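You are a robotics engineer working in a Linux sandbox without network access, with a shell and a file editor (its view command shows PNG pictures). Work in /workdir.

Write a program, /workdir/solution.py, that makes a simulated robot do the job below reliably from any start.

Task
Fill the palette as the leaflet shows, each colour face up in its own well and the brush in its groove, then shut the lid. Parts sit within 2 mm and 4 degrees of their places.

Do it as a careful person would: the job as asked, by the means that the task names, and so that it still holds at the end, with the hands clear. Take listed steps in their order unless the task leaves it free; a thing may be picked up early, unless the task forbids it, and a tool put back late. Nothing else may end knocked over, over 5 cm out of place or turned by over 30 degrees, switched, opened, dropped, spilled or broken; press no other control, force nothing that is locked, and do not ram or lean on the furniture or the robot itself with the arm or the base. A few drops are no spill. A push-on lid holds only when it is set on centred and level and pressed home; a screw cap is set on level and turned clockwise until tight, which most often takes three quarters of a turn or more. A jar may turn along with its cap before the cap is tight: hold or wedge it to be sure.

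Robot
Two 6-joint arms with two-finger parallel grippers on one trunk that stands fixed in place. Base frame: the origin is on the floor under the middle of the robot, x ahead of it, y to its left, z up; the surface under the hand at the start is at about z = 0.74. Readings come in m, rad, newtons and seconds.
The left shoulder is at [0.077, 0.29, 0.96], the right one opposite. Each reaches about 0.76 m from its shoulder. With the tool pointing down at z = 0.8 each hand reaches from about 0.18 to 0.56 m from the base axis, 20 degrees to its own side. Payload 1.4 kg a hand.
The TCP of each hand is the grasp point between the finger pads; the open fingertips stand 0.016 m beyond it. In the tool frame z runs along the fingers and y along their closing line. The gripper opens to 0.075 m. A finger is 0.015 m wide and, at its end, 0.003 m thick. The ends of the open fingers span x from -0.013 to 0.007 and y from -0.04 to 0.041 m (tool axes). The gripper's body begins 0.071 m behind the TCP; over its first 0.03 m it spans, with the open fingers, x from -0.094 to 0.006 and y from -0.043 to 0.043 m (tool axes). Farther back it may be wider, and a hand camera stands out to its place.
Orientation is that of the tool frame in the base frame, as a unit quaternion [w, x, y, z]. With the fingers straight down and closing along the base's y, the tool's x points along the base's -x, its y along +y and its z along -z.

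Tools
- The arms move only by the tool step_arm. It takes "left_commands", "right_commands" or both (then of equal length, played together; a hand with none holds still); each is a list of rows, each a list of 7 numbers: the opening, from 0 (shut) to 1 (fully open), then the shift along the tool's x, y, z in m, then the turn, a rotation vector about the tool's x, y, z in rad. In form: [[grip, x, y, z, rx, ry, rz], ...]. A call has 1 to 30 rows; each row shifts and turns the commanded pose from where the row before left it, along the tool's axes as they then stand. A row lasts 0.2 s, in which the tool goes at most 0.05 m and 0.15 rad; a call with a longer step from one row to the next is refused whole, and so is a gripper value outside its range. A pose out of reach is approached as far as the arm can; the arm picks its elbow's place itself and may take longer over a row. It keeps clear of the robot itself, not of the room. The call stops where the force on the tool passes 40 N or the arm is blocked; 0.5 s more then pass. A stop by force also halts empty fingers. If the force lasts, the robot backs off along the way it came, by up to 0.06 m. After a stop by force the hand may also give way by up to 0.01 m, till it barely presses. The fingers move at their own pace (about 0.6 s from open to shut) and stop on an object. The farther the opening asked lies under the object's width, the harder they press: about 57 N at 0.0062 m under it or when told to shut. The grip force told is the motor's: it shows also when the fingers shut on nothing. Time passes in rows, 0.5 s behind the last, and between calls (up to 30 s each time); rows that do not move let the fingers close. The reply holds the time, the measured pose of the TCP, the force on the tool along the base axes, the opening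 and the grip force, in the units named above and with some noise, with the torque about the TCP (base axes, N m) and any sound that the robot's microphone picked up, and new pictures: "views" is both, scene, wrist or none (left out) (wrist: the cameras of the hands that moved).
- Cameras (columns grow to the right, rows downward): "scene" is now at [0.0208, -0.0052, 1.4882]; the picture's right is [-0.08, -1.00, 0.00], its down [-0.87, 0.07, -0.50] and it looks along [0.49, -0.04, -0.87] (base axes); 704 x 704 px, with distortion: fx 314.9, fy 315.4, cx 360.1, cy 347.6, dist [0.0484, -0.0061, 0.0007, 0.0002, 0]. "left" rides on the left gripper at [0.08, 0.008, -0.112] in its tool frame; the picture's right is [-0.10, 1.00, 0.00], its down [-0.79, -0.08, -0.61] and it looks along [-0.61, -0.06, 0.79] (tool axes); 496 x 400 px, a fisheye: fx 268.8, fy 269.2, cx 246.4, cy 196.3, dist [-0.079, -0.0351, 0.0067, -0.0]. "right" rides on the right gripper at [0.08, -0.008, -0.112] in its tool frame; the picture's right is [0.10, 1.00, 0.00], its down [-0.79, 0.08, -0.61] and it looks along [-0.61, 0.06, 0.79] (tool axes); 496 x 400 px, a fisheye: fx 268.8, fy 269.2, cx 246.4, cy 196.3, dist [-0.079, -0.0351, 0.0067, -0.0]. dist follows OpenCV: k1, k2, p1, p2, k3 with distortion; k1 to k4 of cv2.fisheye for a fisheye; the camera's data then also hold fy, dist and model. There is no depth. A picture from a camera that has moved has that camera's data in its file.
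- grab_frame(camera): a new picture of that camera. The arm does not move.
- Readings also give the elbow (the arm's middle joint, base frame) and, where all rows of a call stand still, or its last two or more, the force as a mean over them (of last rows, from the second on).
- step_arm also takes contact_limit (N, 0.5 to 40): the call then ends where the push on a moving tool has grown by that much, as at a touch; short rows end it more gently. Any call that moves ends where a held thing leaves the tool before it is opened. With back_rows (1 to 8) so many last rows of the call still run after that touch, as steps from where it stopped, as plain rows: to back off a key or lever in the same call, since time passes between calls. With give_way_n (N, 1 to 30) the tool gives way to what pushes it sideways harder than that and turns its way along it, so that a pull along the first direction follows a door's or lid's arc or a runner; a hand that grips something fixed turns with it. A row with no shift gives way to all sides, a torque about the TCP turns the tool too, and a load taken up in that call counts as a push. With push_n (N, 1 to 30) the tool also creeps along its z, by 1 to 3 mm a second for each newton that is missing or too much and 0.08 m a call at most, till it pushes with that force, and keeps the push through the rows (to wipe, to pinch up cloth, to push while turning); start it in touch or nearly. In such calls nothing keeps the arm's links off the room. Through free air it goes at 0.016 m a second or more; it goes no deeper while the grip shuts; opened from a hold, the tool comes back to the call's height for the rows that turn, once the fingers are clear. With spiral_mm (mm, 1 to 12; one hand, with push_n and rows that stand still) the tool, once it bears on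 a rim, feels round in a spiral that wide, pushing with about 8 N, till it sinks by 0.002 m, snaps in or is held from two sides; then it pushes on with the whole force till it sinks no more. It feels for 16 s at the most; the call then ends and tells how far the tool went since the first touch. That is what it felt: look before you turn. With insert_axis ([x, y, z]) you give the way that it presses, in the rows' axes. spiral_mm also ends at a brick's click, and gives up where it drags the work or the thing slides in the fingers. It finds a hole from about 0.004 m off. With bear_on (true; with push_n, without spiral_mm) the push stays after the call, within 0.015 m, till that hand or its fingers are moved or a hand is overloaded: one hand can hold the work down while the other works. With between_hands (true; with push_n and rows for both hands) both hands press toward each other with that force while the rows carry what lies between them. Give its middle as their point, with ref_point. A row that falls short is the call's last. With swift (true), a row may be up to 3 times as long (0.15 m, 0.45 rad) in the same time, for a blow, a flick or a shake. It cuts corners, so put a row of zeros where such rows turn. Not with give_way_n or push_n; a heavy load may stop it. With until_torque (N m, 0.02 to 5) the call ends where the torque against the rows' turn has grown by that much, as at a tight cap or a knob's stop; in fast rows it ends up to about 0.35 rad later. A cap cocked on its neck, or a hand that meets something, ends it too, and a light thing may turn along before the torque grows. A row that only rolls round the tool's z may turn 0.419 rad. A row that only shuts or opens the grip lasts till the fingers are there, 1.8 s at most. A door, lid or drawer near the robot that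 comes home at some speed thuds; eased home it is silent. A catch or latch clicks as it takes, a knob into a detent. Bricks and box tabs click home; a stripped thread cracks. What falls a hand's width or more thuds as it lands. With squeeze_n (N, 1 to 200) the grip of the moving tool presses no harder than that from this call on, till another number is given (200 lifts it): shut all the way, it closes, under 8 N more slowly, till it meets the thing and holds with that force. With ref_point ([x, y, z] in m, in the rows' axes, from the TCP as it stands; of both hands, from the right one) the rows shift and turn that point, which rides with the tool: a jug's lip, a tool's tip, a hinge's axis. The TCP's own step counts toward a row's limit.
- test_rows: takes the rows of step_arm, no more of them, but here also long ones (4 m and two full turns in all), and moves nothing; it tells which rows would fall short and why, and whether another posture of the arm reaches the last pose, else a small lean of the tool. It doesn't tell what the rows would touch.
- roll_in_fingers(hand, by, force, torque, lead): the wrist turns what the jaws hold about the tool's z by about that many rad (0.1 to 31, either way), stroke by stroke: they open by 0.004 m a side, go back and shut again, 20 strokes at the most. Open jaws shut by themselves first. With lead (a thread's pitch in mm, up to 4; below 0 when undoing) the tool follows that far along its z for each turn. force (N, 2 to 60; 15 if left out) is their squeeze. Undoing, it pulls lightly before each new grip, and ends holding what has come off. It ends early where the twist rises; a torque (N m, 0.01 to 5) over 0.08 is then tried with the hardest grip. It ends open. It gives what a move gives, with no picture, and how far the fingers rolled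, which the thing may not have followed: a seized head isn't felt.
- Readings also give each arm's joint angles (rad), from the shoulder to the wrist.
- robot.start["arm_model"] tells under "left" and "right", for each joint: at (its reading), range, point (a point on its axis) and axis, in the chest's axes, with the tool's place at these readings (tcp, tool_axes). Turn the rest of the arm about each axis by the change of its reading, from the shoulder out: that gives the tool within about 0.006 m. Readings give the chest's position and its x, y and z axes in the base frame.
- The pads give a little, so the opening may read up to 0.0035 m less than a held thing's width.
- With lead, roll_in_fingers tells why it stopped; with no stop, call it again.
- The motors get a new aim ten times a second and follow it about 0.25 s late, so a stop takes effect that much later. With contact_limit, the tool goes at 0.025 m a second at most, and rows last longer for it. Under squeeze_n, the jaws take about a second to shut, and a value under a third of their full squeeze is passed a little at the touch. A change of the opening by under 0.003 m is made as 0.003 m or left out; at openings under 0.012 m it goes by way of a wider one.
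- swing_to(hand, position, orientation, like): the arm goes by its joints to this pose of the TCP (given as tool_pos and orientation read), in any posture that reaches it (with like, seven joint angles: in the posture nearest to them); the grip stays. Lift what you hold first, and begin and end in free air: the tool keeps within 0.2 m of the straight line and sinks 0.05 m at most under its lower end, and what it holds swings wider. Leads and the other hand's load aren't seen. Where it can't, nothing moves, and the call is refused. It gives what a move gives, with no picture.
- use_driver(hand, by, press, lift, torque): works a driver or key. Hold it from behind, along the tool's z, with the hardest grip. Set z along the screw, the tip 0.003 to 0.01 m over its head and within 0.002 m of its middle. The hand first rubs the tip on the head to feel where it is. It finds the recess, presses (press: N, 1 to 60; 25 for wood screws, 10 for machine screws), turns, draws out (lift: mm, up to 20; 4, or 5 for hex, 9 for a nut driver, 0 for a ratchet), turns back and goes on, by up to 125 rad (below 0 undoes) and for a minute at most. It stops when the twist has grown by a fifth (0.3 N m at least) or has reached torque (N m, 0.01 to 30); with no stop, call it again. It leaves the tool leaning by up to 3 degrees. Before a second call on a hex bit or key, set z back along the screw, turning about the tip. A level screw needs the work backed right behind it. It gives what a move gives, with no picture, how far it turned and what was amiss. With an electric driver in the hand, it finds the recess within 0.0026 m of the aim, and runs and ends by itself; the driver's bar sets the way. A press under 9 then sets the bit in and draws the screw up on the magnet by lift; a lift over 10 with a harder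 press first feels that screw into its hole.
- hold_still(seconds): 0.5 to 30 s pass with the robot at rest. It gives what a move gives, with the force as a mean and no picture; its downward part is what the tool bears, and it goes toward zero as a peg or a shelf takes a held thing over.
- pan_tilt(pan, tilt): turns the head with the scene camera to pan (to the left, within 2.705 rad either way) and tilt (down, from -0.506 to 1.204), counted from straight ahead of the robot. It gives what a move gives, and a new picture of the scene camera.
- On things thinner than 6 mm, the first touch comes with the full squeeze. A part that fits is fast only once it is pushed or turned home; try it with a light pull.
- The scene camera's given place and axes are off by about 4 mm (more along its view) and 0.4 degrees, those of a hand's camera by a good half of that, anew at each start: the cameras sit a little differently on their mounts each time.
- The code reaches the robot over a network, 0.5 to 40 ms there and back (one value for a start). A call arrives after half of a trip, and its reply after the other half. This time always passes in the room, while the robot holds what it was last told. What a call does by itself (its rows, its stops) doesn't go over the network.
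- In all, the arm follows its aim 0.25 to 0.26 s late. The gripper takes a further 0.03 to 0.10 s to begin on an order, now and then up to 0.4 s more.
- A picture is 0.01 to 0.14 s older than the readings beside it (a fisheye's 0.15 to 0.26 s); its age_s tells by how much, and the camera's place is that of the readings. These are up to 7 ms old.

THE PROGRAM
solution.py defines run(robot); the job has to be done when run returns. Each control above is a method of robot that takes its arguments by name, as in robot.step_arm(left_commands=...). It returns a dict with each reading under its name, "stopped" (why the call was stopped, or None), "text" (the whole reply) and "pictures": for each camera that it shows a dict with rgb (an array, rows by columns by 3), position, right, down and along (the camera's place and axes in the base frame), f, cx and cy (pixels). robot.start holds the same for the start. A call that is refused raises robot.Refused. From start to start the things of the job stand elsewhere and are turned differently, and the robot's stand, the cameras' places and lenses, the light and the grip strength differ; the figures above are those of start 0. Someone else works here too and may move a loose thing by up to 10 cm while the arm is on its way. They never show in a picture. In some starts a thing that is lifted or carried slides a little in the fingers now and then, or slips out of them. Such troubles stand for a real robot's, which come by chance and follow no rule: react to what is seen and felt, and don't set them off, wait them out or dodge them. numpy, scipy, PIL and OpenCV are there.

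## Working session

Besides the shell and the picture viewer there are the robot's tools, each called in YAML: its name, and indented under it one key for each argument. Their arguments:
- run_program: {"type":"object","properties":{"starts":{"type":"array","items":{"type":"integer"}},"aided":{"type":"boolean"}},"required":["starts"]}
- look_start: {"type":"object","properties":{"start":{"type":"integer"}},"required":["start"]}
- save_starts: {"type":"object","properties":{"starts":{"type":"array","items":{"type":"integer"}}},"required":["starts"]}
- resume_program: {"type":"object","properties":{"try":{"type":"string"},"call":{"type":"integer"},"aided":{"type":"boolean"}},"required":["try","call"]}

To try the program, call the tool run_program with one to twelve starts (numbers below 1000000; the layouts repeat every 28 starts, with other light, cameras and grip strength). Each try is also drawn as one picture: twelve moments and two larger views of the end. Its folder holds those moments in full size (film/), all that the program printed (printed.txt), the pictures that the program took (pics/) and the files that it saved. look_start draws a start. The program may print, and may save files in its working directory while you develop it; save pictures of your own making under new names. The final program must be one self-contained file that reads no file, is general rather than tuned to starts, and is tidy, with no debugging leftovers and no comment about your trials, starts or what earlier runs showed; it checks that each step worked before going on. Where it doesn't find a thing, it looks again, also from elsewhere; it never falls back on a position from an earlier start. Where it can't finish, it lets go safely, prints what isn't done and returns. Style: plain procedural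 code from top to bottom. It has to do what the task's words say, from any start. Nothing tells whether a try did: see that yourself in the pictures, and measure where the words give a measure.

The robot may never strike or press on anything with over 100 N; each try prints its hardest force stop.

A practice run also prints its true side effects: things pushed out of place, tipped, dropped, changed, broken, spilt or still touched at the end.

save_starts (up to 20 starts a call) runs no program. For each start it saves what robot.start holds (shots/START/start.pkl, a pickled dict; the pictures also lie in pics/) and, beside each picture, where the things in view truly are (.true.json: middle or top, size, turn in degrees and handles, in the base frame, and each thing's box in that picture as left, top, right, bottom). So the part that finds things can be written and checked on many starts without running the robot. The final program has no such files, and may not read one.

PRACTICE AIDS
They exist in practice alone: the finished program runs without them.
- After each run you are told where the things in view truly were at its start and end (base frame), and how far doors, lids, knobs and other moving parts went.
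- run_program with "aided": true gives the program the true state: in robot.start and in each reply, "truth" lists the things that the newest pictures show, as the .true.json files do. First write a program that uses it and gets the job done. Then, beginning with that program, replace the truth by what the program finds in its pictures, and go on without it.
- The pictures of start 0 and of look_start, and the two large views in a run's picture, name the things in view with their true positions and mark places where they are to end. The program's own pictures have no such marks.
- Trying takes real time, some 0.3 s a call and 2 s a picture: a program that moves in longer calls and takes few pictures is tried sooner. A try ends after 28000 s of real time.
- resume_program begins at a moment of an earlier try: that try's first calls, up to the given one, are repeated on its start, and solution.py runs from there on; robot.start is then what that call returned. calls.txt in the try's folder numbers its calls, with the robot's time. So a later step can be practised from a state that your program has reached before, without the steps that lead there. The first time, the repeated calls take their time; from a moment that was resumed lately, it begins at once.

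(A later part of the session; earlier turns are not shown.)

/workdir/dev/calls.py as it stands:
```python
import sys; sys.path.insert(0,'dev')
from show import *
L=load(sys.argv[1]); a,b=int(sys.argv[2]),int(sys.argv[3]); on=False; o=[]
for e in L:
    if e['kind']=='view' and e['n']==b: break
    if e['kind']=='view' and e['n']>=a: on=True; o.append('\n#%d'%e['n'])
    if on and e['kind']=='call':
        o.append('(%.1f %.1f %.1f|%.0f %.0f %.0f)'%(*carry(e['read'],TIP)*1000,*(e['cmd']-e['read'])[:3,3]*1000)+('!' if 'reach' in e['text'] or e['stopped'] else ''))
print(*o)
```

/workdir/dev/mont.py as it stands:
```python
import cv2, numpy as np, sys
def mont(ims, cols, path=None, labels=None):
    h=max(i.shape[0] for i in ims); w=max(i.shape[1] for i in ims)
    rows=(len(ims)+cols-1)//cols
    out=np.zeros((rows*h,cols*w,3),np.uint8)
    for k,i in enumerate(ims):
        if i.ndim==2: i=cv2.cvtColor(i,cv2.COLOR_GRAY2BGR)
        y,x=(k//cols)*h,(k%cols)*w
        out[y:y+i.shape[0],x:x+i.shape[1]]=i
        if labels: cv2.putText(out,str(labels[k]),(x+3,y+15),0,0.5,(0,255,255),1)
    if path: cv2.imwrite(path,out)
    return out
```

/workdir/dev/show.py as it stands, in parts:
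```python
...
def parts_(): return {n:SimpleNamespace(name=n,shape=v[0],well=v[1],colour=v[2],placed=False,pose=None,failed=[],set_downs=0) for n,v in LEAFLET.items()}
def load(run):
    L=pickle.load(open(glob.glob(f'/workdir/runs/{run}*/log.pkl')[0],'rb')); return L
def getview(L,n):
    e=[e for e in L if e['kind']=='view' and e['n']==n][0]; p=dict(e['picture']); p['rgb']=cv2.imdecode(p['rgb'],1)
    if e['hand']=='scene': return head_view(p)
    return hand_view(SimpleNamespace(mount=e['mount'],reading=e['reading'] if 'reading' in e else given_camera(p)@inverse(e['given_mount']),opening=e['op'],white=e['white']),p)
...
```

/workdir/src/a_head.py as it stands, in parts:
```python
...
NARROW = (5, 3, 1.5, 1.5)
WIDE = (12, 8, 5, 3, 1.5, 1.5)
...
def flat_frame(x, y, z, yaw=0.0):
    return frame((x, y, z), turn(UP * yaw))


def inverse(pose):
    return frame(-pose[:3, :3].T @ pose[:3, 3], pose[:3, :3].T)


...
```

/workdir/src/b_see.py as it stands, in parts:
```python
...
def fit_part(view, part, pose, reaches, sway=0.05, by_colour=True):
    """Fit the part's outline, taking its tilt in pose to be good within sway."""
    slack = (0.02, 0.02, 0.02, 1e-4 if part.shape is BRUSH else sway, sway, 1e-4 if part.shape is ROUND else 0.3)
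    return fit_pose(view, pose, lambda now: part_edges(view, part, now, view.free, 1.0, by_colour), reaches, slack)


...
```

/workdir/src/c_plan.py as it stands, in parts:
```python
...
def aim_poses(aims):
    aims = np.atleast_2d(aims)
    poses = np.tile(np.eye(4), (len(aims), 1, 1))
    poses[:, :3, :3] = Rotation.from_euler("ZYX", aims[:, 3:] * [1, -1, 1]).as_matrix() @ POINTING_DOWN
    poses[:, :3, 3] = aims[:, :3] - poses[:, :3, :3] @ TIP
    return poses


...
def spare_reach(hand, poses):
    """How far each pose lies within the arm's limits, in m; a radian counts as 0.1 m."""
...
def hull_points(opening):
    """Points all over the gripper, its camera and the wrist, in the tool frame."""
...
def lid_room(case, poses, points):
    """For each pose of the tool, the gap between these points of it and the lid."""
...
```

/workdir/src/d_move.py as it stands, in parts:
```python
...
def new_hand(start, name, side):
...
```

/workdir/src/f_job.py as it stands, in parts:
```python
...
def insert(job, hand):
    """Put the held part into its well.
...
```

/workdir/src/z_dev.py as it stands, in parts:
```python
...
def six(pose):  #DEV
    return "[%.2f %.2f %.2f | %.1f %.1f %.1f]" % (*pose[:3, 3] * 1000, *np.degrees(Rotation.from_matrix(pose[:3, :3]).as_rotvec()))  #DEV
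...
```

```bash
cd /workdir && cat > dev/t8.py <<'E'
import sys; sys.path.insert(0,'dev')
from show import *
import show
p=parts_()['cream']; S=[]
for f in sorted(glob.glob('runs/02[0-9]*/log.pkl')):
    L=pickle.load(open(f,'rb')); seen=set()
    for e in L:
        if e['kind']=='part' and e['name']=='cream' and e['n'] not in seen:
            seen.add(e['n']); v=getview(L,e['n']); S.append((f.split('/')[1],e['n'],v,e['pose'],e['share'],abs(v.opening-.047)<.002 or abs(v.opening-.029)<.002))
print(len(S)); held=np.array([s[-1] for s in S]); base=None
for sig in ([.8,.3,-.7],[.8,.3,-.85],[.8,.3,-1.0],[.9,.4,-1.25]):
    show.colour_signal=lambda part:np.array(sig); R=[]
    for r,n,v,pose,sh,h in S:
        sway=.006 if h else .05
        fits=[fit_part(v,p,pose,NARROW,sway),fit_part(v,p,pose,NARROW,sway,by_colour=False),fit_part(v,p,pose,WIDE)]
        q,s=fits[np.argmax([s-d for (_,s),d in zip(fits,(0,.15,.1))])]
        R.append((s,fits[0][1],(np.linalg.norm(q[:3,3]-v.camera[:3,3])-np.linalg.norm(pose[:3,3]-v.camera[:3,3]))*1000))
    R=np.array(R)
    for nm,m in (('held',held),('free',~held)): print(sig,nm,m.sum(),'share',np.percentile(R[m,0],[2,5,15,50]).round(2),'first',np.percentile(R[m,1],[2,5,15,50]).round(2),'range',np.percentile(R[m,2],[5,50,95]).round(1))
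E
python dev/t8.py
```

```text
459
[0.8, 0.3, -0.7] held 192 share [0.43 0.46 0.56 0.75] first [0.25 0.32 0.4  0.58] range [-4.7 -0.   1.6]
[0.8, 0.3, -0.7] free 267 share [0.67 0.74 0.83 0.93] first [0.62 0.72 0.83 0.93] range [-0.2 -0.   0.1]
[0.8, 0.3, -0.85] held 192 share [0.43 0.53 0.61 0.77] first [0.34 0.4  0.45 0.66] range [-10.9   0.    5.4]
[0.8, 0.3, -0.85] free 267 share [0.81 0.82 0.86 0.95] first [0.81 0.82 0.86 0.95] range [-0.6  0.2  1.2]
[0.8, 0.3, -1.0] held 192 share [0.52 0.6  0.69 0.84] first [0.37 0.43 0.52 0.77] range [-14.6   0.    8.6]
[0.8, 0.3, -1.0] free 267 share [0.84 0.85 0.9  0.98] first [0.82 0.85 0.9  0.98] range [-2.4  0.8  5.1]
[0.9, 0.4, -1.25] held 192 share [0.55 0.6  0.69 0.87] first [0.41 0.46 0.55 0.76] range [-13.2  -0.1   9.5]
[0.9, 0.4, -1.25] free 267 share [0.79 0.82 0.88 0.96] first [0.71 0.78 0.85 0.96] range [-3.4  1.   6.8]
```

```bash
cd /workdir && python dev/calls.py 024_start127 85 88; python dev/calls.py 024_start127 92 95; python dev/calls.py 024_start127 101 106; python - <<'E'
import sys; sys.path.insert(0,'dev')
from show import *
L=load('024_start127'); n=0
for e in L:
    if e['kind']=='view': n=e['n']
    if e['kind']=='call' and n in (86,102):
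        print(n,e['F'],[l[:110] for l in e['text'].splitlines() if 'joint' in l and 'right' in l], [(x['name'],x.get('angle',x.get('turned'))) for x in (e['truth']['things'] if isinstance(e['truth'],dict) else e['truth'] or []) if 'lid' in x['name']])
E
grep -h -A4 " touch \[" runs/02[34]*/dev.txt | awk '/ touch \[/{z=$5+0; s=$0} /BAD|shut/{ if (z>3.4) print s, "->", $2, $3; z=0}' | cut -c1-150
```

```text
#85 (499.4 -318.7 773.9|-2 3 -1) (494.7 -314.7 767.8|-0 2 2) (492.1 -311.1 764.0|-0 -0 3) (492.0 -312.2 763.3|-1 0 0) (492.6 -312.4 763.5|-2 0 -3) (492.7 -312.2 763.5|-3 0 -6) (492.9 -312.2 762.8|-5 0 -8) (493.2 -310.0 762.4|-6 -2 -11) (491.2 -314.3 759.4|-6 1 -10) (491.6 -314.0 759.7|-6 2 -12) (491.5 -314.0 759.6|-6 2 -11) 
#86 (491.8 -310.5 758.5|-5 1 -30) (491.4 -310.1 757.6|-5 1 -32) (491.4 -309.5 757.7|-5 0 -35) (491.2 -309.5 757.5|-5 0 -35) 
#87 (489.4 -308.8 759.9|-2 -0 -7) (489.5 -331.8 750.6|1 -3 1) (494.8 -336.6 754.9|-2 -1 -0) (493.3 -339.6 755.8|-1 -1 1) (492.3 -341.7 757.3|0 -2 2) (494.4 -343.7 760.6|-1 -2 -1) (494.1 -343.8 760.5|-1 -2 -2) (493.6 -344.7 760.0|-1 -2 -2) (494.2 -344.2 760.0|-2 -3 -3) (493.5 -344.5 759.0|-1 -3 -3) (493.5 -344.5 759.1|-1 -3 -3)

#92 (486.3 -328.7 768.1|0 1 -1) (487.2 -326.3 767.2|1 2 -3) (487.1 -323.0 763.5|2 1 -2) (488.9 -319.5 761.7|1 1 -3) (489.3 -317.1 761.1|0 1 -4) (489.1 -316.4 759.1|0 2 -3) (488.8 -316.4 759.0|1 2 -3) 
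#93 (497.8 -315.8 749.8|-2 2 -6) (497.5 -315.5 749.4|-2 1 -9) (497.3 -315.6 749.4|-2 2 -9) 
#94 (490.6 -315.3 744.9|7 1 2) (499.6 -315.5 748.3|5 1 4) (501.1 -315.6 754.8|5 1 0) (504.9 -316.2 754.4|1 1 -1) (507.0 -316.0 754.3|-3 1 -2) (515.8 -317.3 763.8|-14 2 -13) (526.4 -316.5 774.0|-26 2 -26) (494.2 -315.5 751.6|30 0 36)! (491.2 -342.7 781.4|-16 -3 -10) (239.8 -438.2 914.3|10 -11 16)! (244.4 -441.1 924.6|-4 3 -0) (258.4 -454.8 935.6|-8 5 -6)

#101 (502.1 -321.8 772.0|-11 10 -14) (498.3 -319.5 767.1|-11 10 -12) (494.9 -315.8 761.6|-10 10 -9) (491.2 -313.7 757.4|-10 10 -8) (490.6 -313.3 757.7|-10 10 -8) (490.7 -313.3 758.0|-12 11 -9) (491.2 -313.7 758.4|-13 12 -10) (491.2 -313.3 758.5|-15 13 -11) (491.6 -313.3 758.5|-16 13 -12) (491.4 -312.5 758.7|-18 13 -14) (491.1 -312.1 758.8|-18 13 -14) 
#102 (491.9 -307.0 757.4|-17 8 -33) (492.9 -305.9 755.4|-18 8 -33) (491.3 -308.0 741.8|-17 10 -23) (491.4 -308.0 741.7|-17 10 -26) (491.4 -308.0 741.7|-17 10 -29) (491.5 -308.0 741.8|-17 10 -29) 
#103 (492.9 -303.7 742.3|-14 7 -24) (492.5 -305.2 742.0|-13 2 -22) (492.8 -306.9 742.8|-13 1 -22) (492.9 -307.5 742.7|-13 -2 -22) (494.0 -309.6 743.0|-13 -2 -21) (494.8 -311.2 743.1|-14 -3 -21) (494.5 -312.7 743.0|-14 -2 -21) (494.6 -313.0 742.9|-14 -2 -21) 
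#104 (497.2 -315.2 742.5|-17 0 -21) 
#105 (497.8 -311.1 743.6|-13 7 -9) (507.1 -331.7 768.1|-13 7 -13) (340.9 -113.3 820.9|22 88 -43) (375.8 -37.5 781.0|-12 9 -3) (376.5 -36.7 759.7|-12 8 -5) (375.9 -36.7 755.9|-12 8 -5) (376.7 -37.1 752.4|-12 8 -4) (375.9 -37.6 748.6|-12 9 -3) (376.6 -36.8 745.8|-12 8 -4) (375.6 -37.6 741.9|-11 9 -3) (375.9 -37.5 739.1|-12 9 -3) (376.8 -37.3 737.1|-13 9 -4) (377.8 -37.2 733.5|-14 8 -4) (377.8 -37.2 732.3|-14 8 -5) (377.8 -36.6 731.6|-14 8 -8) (380.4 -34.9 731.4|-16 6 -10) (380.5 -35.2 731.6|-14 8 -7) (380.8 -34.8 731.9|-14 7 -7) (380.0 -35.8 742.4|-11 9 1) (379.8 -35.5 764.7|-11 9 -0)
86 [-4.2 -4.  10.2] ['right_joint angles: [-0.195, 0.942, 0.0, 1.326, 1.052, 0.913, -1.78]', "right joints allow a turn about the tool's z of: [4.014, -0.175]"] [('palette lid', None)]
86 [-3.1 -4.4 11.5] ['right_joint angles: [-0.199, 0.946, 0.0, 1.326, 1.052, 0.902, -1.78]', "right joints allow a turn about the tool's z of: [4.014, -0.175]"] [('palette lid', None)]
86 [ 1.7 -6.6 11.5] ['right_joint angles: [-0.199, 0.946, 0.0, 1.326, 1.052, 0.901, -1.78]', "right joints allow a turn about the tool's z of: [4.014, -0.175]"] [('palette lid', None)]
86 [-1.6 -5.7 11.9] ['right_joint angles: [-0.199, 0.946, 0.0, 1.328, 1.052, 0.899, -1.78]', "right joints allow a turn about the tool's z of: [4.014, -0.175]"] [('palette lid', None)]
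102 [-0.7 -2.6  7.5] ['right_joint angles: [-0.213, 0.88, 0.0, 1.466, 0.869, 0.845, -1.592]', "right joints allow a turn about the tool's z of: [3.84, -0.349]"] [('palette lid', None)]
102 [-6.1 -1.8  9.7] ['right_joint angles: [-0.215, 0.887, 0.0, 1.468, 0.859, 0.833, -1.588]', "right joints allow a turn about the tool's z of: [3.84, -0.349]"] [('palette lid', None)]
102 [ 0.6 -1.6  6.2] ['right_joint angles: [-0.216, 0.916, 0.0, 1.466, 0.84, 0.846, -1.592]', "right joints allow a turn about the tool's z of: [3.84, -0.349]"] [('palette lid', None)]
102 [-3.1 -0.6  6. ] ['right_joint angles: [-0.216, 0.918, 0.0, 1.463, 0.841, 0.846, -1.59]', "right joints allow a turn about the tool's z of: [3.84, -0.349]"] [('palette lid', None)]
102 [-2.1 -0.9  6.3] ['right_joint angles: [-0.215, 0.918, 0.0, 1.463, 0.841, 0.846, -1.59]', "right joints allow a turn about the tool's z of: [3.84, -0.349]"] [('palette lid', None)]
102 [-2.6 -1.2  6.2] ['right_joint angles: [-0.215, 0.918, 0.0, 1.463, 0.841, 0.846, -1.59]', "right joints allow a turn about the tool's z of: [3.84, -0.349]"] [('palette lid', None)]
#117 touch [-7.79 -0.15 4.10 | -0.0 -0.2 -0.0] F 9.9 cmd [ -2.3  -2.4 -11.9] -> shut 0.0304
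#84 touch [-6.41 1.31 5.95 | -0.4 0.5 -0.0] F 3.4 cmd [ -0.2  -1.8 -14. ] -> shut 0.0304
#116 touch [-5.61 0.98 3.82 | 0.0 -0.1 -0.0] F 3.0 cmd [ -3.   -1.1 -12.9] -> shut 0.0306
#87 touch [-33.18 -0.10 14.46 | 0.1 -0.1 0.0] F 11.9 cmd [ -4.9   0.1 -34.7] -> BAD GRIP
#152 touch [-6.70 0.11 5.37 | 0.4 0.5 0.0] F 7.7 cmd [  0.4  -0.3 -12.7] -> shut 0.0302
#77 touch [-9.11 -0.70 7.80 | -0.2 0.7 0.0] F 6.1 cmd [ -0.2  -1.2 -16.8] -> BAD GRIP
#83 touch [-4.48 -0.68 4.20 | -0.4 0.7 -0.0] F 4.8 cmd [ -0.   -0.4 -12.7] -> BAD GRIP
#91 touch [-1.51 -0.30 3.50 | -1.3 0.2 -0.0] F 4.3 cmd [ -1.1  -1.2 -10.2] -> shut 0.0304
```

```bash
cd /workdir && python - <<'E'
import sys; sys.path.insert(0,'dev')
from show import *
L=load('024_start127'); n=0
for e in L:
    if e['kind']=='view': n=e['n']
    if e['kind']=='call' and n in (93,94):
        t=e['truth']['things'] if isinstance(e['truth'],dict) else e['truth'] or []
        print(n,e['t'],e['F'],six(inverse(e['read'])@e['cmd']),[l[20:] for l in e['text'].splitlines() if 'right_joint a' in l],[l[:150] for l in e['text'].splitlines() if 'reach' in l or 'stopped' in l], [(x['centre']) for x in t if 'case' in x['name']])
E
python dev/show.py 024_start127 "[93,94,95]" 1
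```

```text
93 485.9 [ 8.1 -1.4  2.7] [1.11 1.71 6.14 | -0.3 0.6 0.1] ['[-0.031, 1.351, 0.0, 0.553, 1.405, 1.573, -0.038]'] [] [[0.446, -0.165, 0.745]]
93 486.9 [-0.1 -0.2  4.2] [0.42 1.42 8.70 | -0.3 0.6 0.1] ['[-0.03, 1.344, 0.0, 0.567, 1.396, 1.573, -0.038]'] [] [[0.446, -0.165, 0.745]]
93 487.8 [-0.3 -0.1  3. ] [0.22 1.52 8.67 | -0.3 0.6 0.1] ['[-0.03, 1.344, 0.0, 0.567, 1.396, 1.573, -0.038]'] [] [[0.446, -0.165, 0.745]]
94 488.6 [ 1.4 -0.4  0.1] [-6.21 1.06 -3.62 | -0.2 -1.8 0.2] ['[-0.03, 1.4, 0.0, 0.487, 1.463, 1.573, -0.037]'] [] [[0.446, -0.165, 0.745]]
94 489.4 [ 3.4 -0.8 -2.8] [-4.56 0.79 -5.07 | 0.1 -1.1 0.3] ['[-0.03, 1.48, 0.0, 0.302, 1.543, 1.576, -0.031]'] [] [[0.446, -0.165, 0.745]]
94 490.2 [ 5.6 -0.6 -1.1] [-4.94 0.58 -1.01 | 0.1 -0.6 0.3] ['[-0.031, 1.449, 0.0, 0.337, 1.531, 1.574, -0.031]'] [] [[0.446, -0.165, 0.745]]
94 490.9 [ 2.5 -0.4 -1.9] [-1.54 0.88 0.64 | 0.1 0.3 0.3] ['[-0.031, 1.447, 0.0, 0.333, 1.518, 1.574, -0.033]'] [] [[0.446, -0.165, 0.745]]
94 491.6 [-3.4  0.2  0.6] [2.28 0.79 2.28 | 0.1 1.2 0.3] ['[-0.031, 1.395, 0.0, 0.435, 1.454, 1.574, -0.031]'] [] [[0.446, -0.165, 0.745]]
94 492.5 [-7.4  0.4  4. ] [12.42 2.03 14.08 | -0.1 4.0 0.1] ['[-0.033, 1.337, 0.0, 0.499, 1.398, 1.574, -0.033]'] [] [[0.446, -0.165, 0.745]]
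94 493.2 [3.1 1.6 6.5] [25.36 2.06 27.24 | -0.2 7.5 0.2] ['[-0.03, 1.269, 0.0, 0.579, 1.325, 1.574, -0.031]'] [] [[0.446, -0.165, 0.745]]
94 494.3 [ 3.4 -0.3 -1.4] [-22.13 0.51 -41.44 | 0.1 -2.5 0.3] ['[-0.03, 1.477, 0.0, 0.304, 1.567, 1.574, -0.031]'] ['right hand out of reach, approached as far as the arm can: row 3 (row 3: joint 4 at its end (1 is at the shoulder); short by 0.009 m and 0.0 rad)'] [[0.446, -0.165, 0.745]]
94 496.1 [ 5.2 -0.1 -1.2] [14.42 -2.75 11.29 | 0.1 5.1 -0.2] ['[-0.087, 1.164, 0.0, 0.784, 1.312, 1.578, -0.086]'] [] [[0.446, -0.165, 0.745]]
94 499.1 [-2.6  2.8 -2.1] [-14.41 -4.70 -16.05 | 1.2 -0.5 -0.3] ['[-0.642, 0.047, 0.0, 1.979, 1.131, 1.552, -0.136]'] ['stopped in row 10 (right hand): the arm was blocked; the commanded pose is now the measured one'] [[0.446, -0.165, 0.745]]
94 500.1 [-1.9  1.1 -2.2] [5.21 0.31 0.38 | -0.0 0.8 0.0] ['[-0.639, 0.044, 0.0, 1.937, 1.159, 1.552, -0.134]'] [] [[0.446, -0.165, 0.745]]
94 500.8 [-2.8  2.3 -2.1] [9.31 0.18 5.53 | 0.0 1.9 -0.2] ['[-0.639, 0.079, 0.0, 1.85, 1.18, 1.566, -0.136]'] [] [[0.446, -0.165, 0.745]]
```

```bash
cd /workdir && grep " == " runs/0[12][0-9]*/dev.txt | sed 's/runs.//; s/.dev.txt//' | awk -F'[][]' '{split($2,a," "); if (a[2]>4) print $0}' | cut -c1-110 | tail -32; sed -n '/#7[0-9] == /,/#9[0-9] == teal/p' runs/024_start129/dev.txt | grep -E "==|infeas|BAD|cost" | cut -c1-150; grep -B12 -A6 "NO ROUTE" runs/024_start115/dev.txt | cut -c1-150
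```

```text
019_start25:#30 == purple right turn 0.0 lean 30  [9.  6.1 2.9]
019_start29:#60 == pink left turn 0.0 lean 5  [9.  5.9 2.9]
021_start39:#286 == cream right turn 1.6 lean 45 stop [ inf 12.8 11.8]
021_start39:#288 == cream right turn 1.6 lean 45 stop [ inf 14.4 11.8]
021_start39:#290 == cream right turn 1.6 lean 45 stop [ inf 15.8 11.8]
021_start39:#292 == cream right turn 1.6 lean 45 stop [ inf 17.3 11.8]
021_start40:#80 == brown left turn 0.0 lean 5 stop [12.6  5.1  1.2]
021_start53:#44 == purple right turn 0.0 lean 30  [10.2  6.2  4. ]
021_start53:#122 == orange right turn 0.0 lean 35  [13.2  8.3  4.5]
021_start53:#128 == orange left turn 0.0 lean 35  [13.4  8.8  4.5]
022_start40:#69 == brown left turn 0.0 lean 0 stop [11.5  5.4  0.9]
022_start40:#71 == brown left turn 0.0 lean 0 stop [11.5  6.8  0.9]
022_start40:#73 == brown left turn 0.0 lean 35  [11.5  8.3  0.9]
022_start40:#75 == brown left turn 0.0 lean 0 stop [13.5  9.3  0.9]
022_start53:#66 == orange right turn 0.0 lean 30  [10.5  7.8  2.8]
024_start114:#13 == purple left turn 0.0 lean 45 stop [22.6 13.8  4.9]
024_start114:#71 == brown left turn 0.0 lean 5  [13.1 11.   0.1]
024_start124:#64 == brown left turn 0.0 lean 40 stop [15.8 10.5  1. ]
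024_start127:#84 == blue right turn 0.0 lean 35  [10.2  8.7  0. ]
024_start127:#91 == blue right turn 0.0 lean 5  [7.9 7.4 0. ]
024_start127:#95 == blue right turn 0.0 lean 20  [8.5 8.1 0. ]
024_start127:#97 == blue right turn 0.0 lean 5  [8.5 8.1 0. ]
024_start127:#100 == blue right turn 0.0 lean 40 stop [12.7 10.7  0. ]
024_start127:#195 == brush right turn 0.0 lean 25  [7.7 7.1 0. ]
024_start129:#120 == blue right turn 0.0 lean 40 stop [13.5 10.1  0.3]
024_start129:#231 == cream left turn 0.0 lean 30 stop [21.3  9.6  3.9]
024_start129:#233 == brush right turn 0.0 lean 20  [5.6 4.6 0.4]
#76 == pink right turn 0.0 lean 25  [6.6 0.  5.5]
#81 entry infeasible
#81 spot cost 2.5 0.9 1.0 right
#83 == pink right turn 0.0 lean 25  [6.5 0.  5.5]
#85 == pink right turn 0.0 lean 25  [6.5 0.  5.5]
#92 case skew [6.07 -6.21 0.82 | 3.9 -0.2 3.6] 0.97 aim [ 0.59 -0.14  0.79 -0.22  0.45 -0.07] cost 5.5
#100 == brown left turn 0.0 lean 20 stop [3.7 0.6 0. ]
#105 spot cost 1.2 0.7 0.0 right
#107 == brown right turn 0.0 lean 5  [0.1 0.  0. ]
#113 case skew [3.48 -12.57 1.79 | 2.8 0.6 4.9] 0.99 aim [ 0.47 -0.11  0.79  0.28  0.05 -0.07] cost 0.0
#120 == blue right turn 0.0 lean 40 stop [13.5 10.1  0.3]
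#126 spot cost 5.3 4.5 0.2 right
#128 == blue right turn 0.0 lean 10  [0.5 0.  0.3]
#134 case skew [2.74 -9.85 1.90 | 3.5 0.6 4.4] 0.98 aim [ 0.51 -0.11  0.79  0.3   0.17 -0.06] cost 0.2
#140 == teal left turn 0.0 lean 0 stop [14.7  0.   0.6]
#145 spot cost 2.0 0.0 0.6 right
#147 == teal right turn 0.0 lean 20  [1.2 0.  0.6]
#149 == teal right turn 0.0 lean 20  [1.3 0.  0.6]
#155 case skew [3.80 -8.09 1.14 | 4.2 0.7 3.6] 0.99 aim [ 0.55 -0.11  0.79  0.14  0.36 -0.05] cost 0.7
#161 == green left turn 0.0 lean 0 stop [6.5 0.  1.6]
#166 spot cost 1.5 0.0 1.0 right
#168 == green right turn 0.0 lean 25  [2.7 0.  1.6]
#175 case skew [4.12 -6.30 1.14 | 4.4 0.6 3.5] 0.98 aim [ 0.59 -0.12  0.79  0.13  0.42 -0.07] cost 2.1
#181 == yellow right turn 0.0 lean 10  [1.3 0.9 0. ]
#188 case skew [4.79 -16.01 1.28 | 2.9 0.5 4.5] 0.98 aim [ 0.42 -0.11  0.79 -0.06  0.19 -0.08] cost 0.2
#193 push yellow [-1.  0.  0.] 4.0 cost 1.0 [ 0.39 -0.09  0.76 -0.06  0.01 -0.05] askew 0
#199 == cream right turn 1.6 lean 5  [4.5 0.1 3.9]
#205 case skew [2.96 -18.86 3.03 | 2.8 0.8 5.3] 0.99 aim [ 0.42 -0.14  0.79  1.5  -0.14 -0.04] cost 3.9
#210 push cream [ 0.  1. -0.] 4.0 cost 0.3 [ 0.42 -0.12  0.76 -0.04  0.01 -0.05] askew 90
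#215 push cream [0. 1. 0.] 4.0 cost 0.3 [ 0.42 -0.12  0.76 -0.04  0.01 -0.07] askew 90
#220 push cream [0. 1. 0.] 4.0 cost 0.3 [ 0.42 -0.12  0.76 -0.04  0.01 -0.06] askew 90
#225 push cream [0. 1. 0.] 4.0 cost 0.3 [ 0.42 -0.12  0.76 -0.05  0.01 -0.07] askew 90
#231 == cream left turn 0.0 lean 30 stop [21.3  9.6  3.9]
#233 == brush right turn 0.0 lean 20  [5.6 4.6 0.4]
#238 case skew [0.61 -11.41 5.00 | 3.8 0.8 3.9] 0.95 aim [ 0.51 -0.06  0.79 -0.02  0.37 -0.05] cost 0.7
#244 push brush [-1.  0.  0.] 4.0 cost 0.0 [ 0.43 -0.07  0.75  1.51 -0.07 -0.01] askew 90
#65 laid [0.8 0.6 0. ] [0. 0. 0.] [-2.86 -3.46 1.99 | -0.4 -0.2 -0.1] tip 6.5 range -0.6 share 0.98 room 15 [4, 5, 3]
#66 released TRUTH [-2. -4.  2.] tilt 13
#67 swept (-9.0 -0.5 2.7|-0 1 -3) (-9.4 -1.1 1.3|1 2 -3) (-8.2 -0.0 0.2|2 2 -3) (-6.8 1.1 -0.7|2 1 -2) (-5.7 0.6 -0.7|3 0 -2) (-2.9 0.5 -0.3|2 0 -2) (
#68 seated? pink 1.00 [0.24 -0.04 0.12 | 0.8 0.6 -0.0] pinned [ 0.26 -0.07] TRUTH [-1. -1. -1.] tilt 0
#69 head brown 0.88 [0.542 0.3  ]
#69 == brown left turn 0.0 lean 15  [2.9 2.5 0. ]
#70 spot brown 0.96
#70 skew [1.93 5.18 -2.41 | 0.8 0.5 0.0] aim [0.53 0.32 0.79 0.35 0.26 0.  ]
#72 touch [-0.22 -0.81 0.12 | -0.3 -0.4 0.0] F 2.0 cmd [-1.7  0.7 -7.5]
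#73 round [-0.1 -0.4  1.8] [5, 10]
#74 round [0.1 0.7 0. ] [10, 2]
#75 shut 0.0303 [-0.13 0.07 -0.12 | -0.7 0.5 -0.3] range -0.5
#75 NO ROUTE [0.533 0.325 0.781 0.346 0.259 0.03 ] [0.514 0.111 0.789 0.22  0.262 0.051]
#77 case skew [-7.71 3.77 -0.58 | 1.1 -0.2 1.4] 0.96 aim [0.51 0.11 0.79 0.22 0.26 0.05] cost 0.4
#80 laid [0.2 1.  0. ] [0. 0. 0.] [-0.15 -3.99 2.02 | 0.2 -0.5 0.1] tip 4.9 range 2.4 share 0.97 room 46 [8, 5, 6]
#81 released TRUTH [ 0. -4.  2.] tilt 13
#82 swept (-8.1 -2.0 2.5|-2 0 -4) (-8.4 -2.1 2.0|-1 2 -5) (-8.1 -0.6 -0.2|-0 2 -4) (-5.9 1.1 -2.5|-1 1 -1) (-5.1 0.4 -2.6|-1 1 0) (-4.3 0.8 -2.5|-1 0 
#83 seated? brown 1.00 [1.72 -0.68 -1.25 | 0.1 0.1 0.0] pinned [ 0.79 -0.4 ] TRUTH [ 0. -1. -1.] tilt 0
#84 head blue 0.93 [ 0.542 -0.072]
```

```bash
cd /workdir && python - <<'E'
import sys; sys.path.insert(0,'dev')
from show import *
d=pickle.load(open('shots/15/start.pkl','rb')); h=new_hand(d,'right',-1)
print([(j['range']) for j in d['arm_model']['right']['joints']] if 'joints' in d['arm_model']['right'] else d['arm_model']['right'])
case=SimpleNamespace(pose=flat_frame(.446,-.165,.751,np.radians(-170)),lid=np.radians(108.7))
for yaw,lean in ((1.57,35),(1.4,40),(1.75,40),(1.75,45),(0,5),(1.75,20)):
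    P=aim_poses([[.495,-.319,.7475+dz,yaw,np.radians(lean),0] for dz in (0,.01,.02,.03,.045)])
    print(yaw,lean,(lid_room(case,P,hull_points(.044))*1000).round(),(spare_reach(h,P)*1000).round())
E
grep "case at" runs/024_start127/dev.txt; grep "head blue" runs/024_start127/dev.txt
```

```text
{'at': [0.40474, 0.04992, 0.0, 1.64288, 1.4584, 1.56713, 0.40614], 'range': [[-2.58309, 3.01942], [-1.53589, 2.05949], [0.0, 0.0], [0.03491, 3.05433], [-1.53589, 1.53589], [0.03491, 3.10669], [-2.05949, 2.05949]], 'point': [[0.06, -0.3, -0.0409], [0.0784, -0.2921, 0.0], [0.0784, -0.2921, 0.0], [0.0905, -0.2869, 0.2637], [0.3207, -0.1883, 0.2934], [0.3564, -0.173, 0.219], [0.3197, -0.1886, 0.1841]], 'axis': [[0.0, 0.0, 1.0], [-0.3938, 0.9192, 0.0], [0.0, 0.0, 0.0], [-0.3938, 0.9192, 0.0], [-0.3938, 0.9192, 0.0], [-0.9192, -0.3938, 0.0096], [-0.0102, -0.0004, -0.9999]], 'slides': [False, False, False, False, False, False, False], 'tcp': [0.2744, -0.1886, 0.0536], 'tool_axes': [[-0.9999, 0.0014, 0.0102], [0.0014, 1.0, -0.0004], [-0.0102, -0.0004, -0.9999]]}
1.57 35 [10. 18. 20. 20. 26.] [26. 26. 26. 26. 26.]
1.4 40 [15. 22. 21. 23. 26.] [41. 41. 41. 41. 41.]
1.75 40 [28. 33. 35. 36. 38.] [-1. -1. -1. -1. -1.]
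1.75 45 [40. 43. 44. 45. 45.] [-8. -8. -8. -8. -8.]
0 5 [3. 5. 2. 1. 5.] [73. 71. 68. 65. 61.]
1.75 20 [ 4.  4.  5.  3. 12.] [21. 21. 21. 21. 21.]
#1 case at [ 0.456 -0.166] -170.0
#84 head blue 0.49 [ 0.502 -0.316]
#91 head blue 0.68 [ 0.502 -0.318]
#95 head blue 0.70 [ 0.5   -0.318]
#97 head blue 0.70 [ 0.5   -0.318]
#100 head blue 0.69 [ 0.5   -0.316]
#107 head blue 1.04 [ 0.378 -0.024]
```

```bash
cd /workdir && python - <<'E'
import sys; sys.path.insert(0,'dev')
from show import *
L=load('024_start127'); n=0; last=None
for e in L:
    if e['kind']=='view': n=e['n']
    if e['kind']=='call' and e['truth'] and 84<=n<=106:
        t=e['truth']['things'] if isinstance(e['truth'],dict) else e['truth']
        s=str([{k:v for k,v in x.items() if k in('centre','yaw','value','angle','joint','at','state','position')} for x in t if 'lid' in x['name'] or 'brush tray' in x['name']])
        if s!=last: print(n,e['t'],s)
        last=s; keys=[x for x in t if 'lid' in x['name']]
print(keys)
E
python dev/show.py 024_start127 "[86,87,102]" 1 None plain
```

```text
84 434.7 [{'centre': [0.462, -0.255, 0.81]}, {'centre': [0.475, -0.407, 0.748], 'yaw': -92.0}]
85 440.3 [{'centre': [0.462, -0.256, 0.81]}, {'centre': [0.475, -0.407, 0.748], 'yaw': -92.0}]
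85 441.1 [{'centre': [0.462, -0.255, 0.81]}, {'centre': [0.475, -0.407, 0.748], 'yaw': -92.0}]
85 441.8 [{'centre': [0.463, -0.257, 0.81]}, {'centre': [0.475, -0.407, 0.748], 'yaw': -92.0}]
85 442.5 [{'centre': [0.463, -0.256, 0.81]}, {'centre': [0.475, -0.407, 0.748], 'yaw': -92.0}]
86 445.0 [{'centre': [0.462, -0.256, 0.81]}, {'centre': [0.475, -0.407, 0.748], 'yaw': -92.0}]
86 446.0 [{'centre': [0.463, -0.256, 0.81]}, {'centre': [0.475, -0.407, 0.748], 'yaw': -92.0}]
86 447.0 [{'centre': [0.462, -0.256, 0.81]}, {'centre': [0.475, -0.407, 0.748], 'yaw': -92.0}]
87 448.9 [{'centre': [0.462, -0.255, 0.81]}, {'centre': [0.475, -0.407, 0.748], 'yaw': -92.0}]
87 450.0 [{'centre': [0.475, -0.407, 0.748], 'yaw': -92.0}, {'centre': [0.463, -0.256, 0.81]}]
92 480.7 [{'centre': [0.463, -0.256, 0.81]}, {'centre': [0.475, -0.407, 0.748], 'yaw': -92.0}]
94 496.1 [{'centre': [0.475, -0.407, 0.748], 'yaw': -91.0}, {'centre': [0.463, -0.256, 0.81]}]
94 499.1 [{'centre': [0.474, -0.407, 0.748], 'yaw': -91.0}, {'centre': [0.463, -0.256, 0.81]}]
98 521.1 [{'centre': [0.463, -0.256, 0.81]}, {'centre': [0.474, -0.407, 0.748], 'yaw': -91.0}]
99 530.8 [{'centre': [0.474, -0.407, 0.748], 'yaw': -91.0}, {'centre': [0.463, -0.256, 0.81]}]
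100 540.6 [{'centre': [0.463, -0.256, 0.81]}, {'centre': [0.474, -0.407, 0.748], 'yaw': -91.0}]
101 548.8 [{'centre': [0.462, -0.256, 0.81]}, {'centre': [0.474, -0.407, 0.748], 'yaw': -91.0}]
101 549.7 [{'centre': [0.462, -0.255, 0.81]}, {'centre': [0.474, -0.407, 0.748], 'yaw': -91.0}]
102 551.5 [{'centre': [0.462, -0.254, 0.811]}, {'centre': [0.474, -0.407, 0.748], 'yaw': -91.0}]
103 557.0 [{'centre': [0.462, -0.253, 0.811]}, {'centre': [0.474, -0.407, 0.748], 'yaw': -91.0}]
103 560.6 [{'centre': [0.474, -0.407, 0.748], 'yaw': -91.0}, {'centre': [0.462, -0.253, 0.811]}]
105 574.7 [{'centre': [0.462, -0.253, 0.811]}]
106 597.4 [{'centre': [0.474, -0.407, 0.748], 'yaw': -91.0}, {'centre': [0.462, -0.253, 0.811]}]
[{'name': 'palette lid', 'centre': [0.462, -0.253, 0.811], 'handles': [[0.465, -0.27, 0.869]], 'moves': 'turns', 'axis': [0.98, 0.18, 0.0], 'pivot': [0.457, -0.227, 0.751], 'now': 106.6, 'shut_open': [0.0, 108.0]}]
```

```bash
cd /workdir && python - <<'E'
import sys; sys.path.insert(0,'dev')
from show import *
for f in sorted(glob.glob('runs/0[12]*/log.pkl')):
    try: L=pickle.load(open(f,'rb'))
    except Exception as ex: continue
    prev=None; n=0; out=[]; pp={}
    for e in L:
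        if e['kind']=='view': n=e['n']
        if e['kind']=='call' and e.get('truth'):
            t=e['truth']['things'] if isinstance(e['truth'],dict) else e['truth']
            for x in t:
                if x['name'] in ('palette case','pan and brush tray','pressed pan tray','double-ended brush') :
                    c=np.array(x['centre']); p=pp.get(x['name'])
                    if p is not None and np.linalg.norm(c-p[0])>.02 and 'brush'!=x['name'][-5:]: out.append('#%d %s %s->%s yaw %s->%s'%(n,x['name'],p[0][:2],c[:2],p[1],x['yaw']))
                    pp[x['name']]=(c,x['yaw'])
    if out: print(f.split('/')[1],out)
print(len(glob.glob('runs/0[12]*/log.pkl')))
E
```

```text
015_start16 ['#356 palette case [0.429 0.061]->[0.352 0.263] yaw 9.0->68.0', '#356 pressed pan tray [0.47  0.322]->[0.419 0.474] yaw -88.0->-113.0']
020_start41 ['#8 palette case [ 0.587 -0.06 ]->[ 0.527 -0.038] yaw 176.0->-176.0', '#8 palette case [ 0.527 -0.038]->[ 0.5   -0.028] yaw -176.0->-172.0']
46
```

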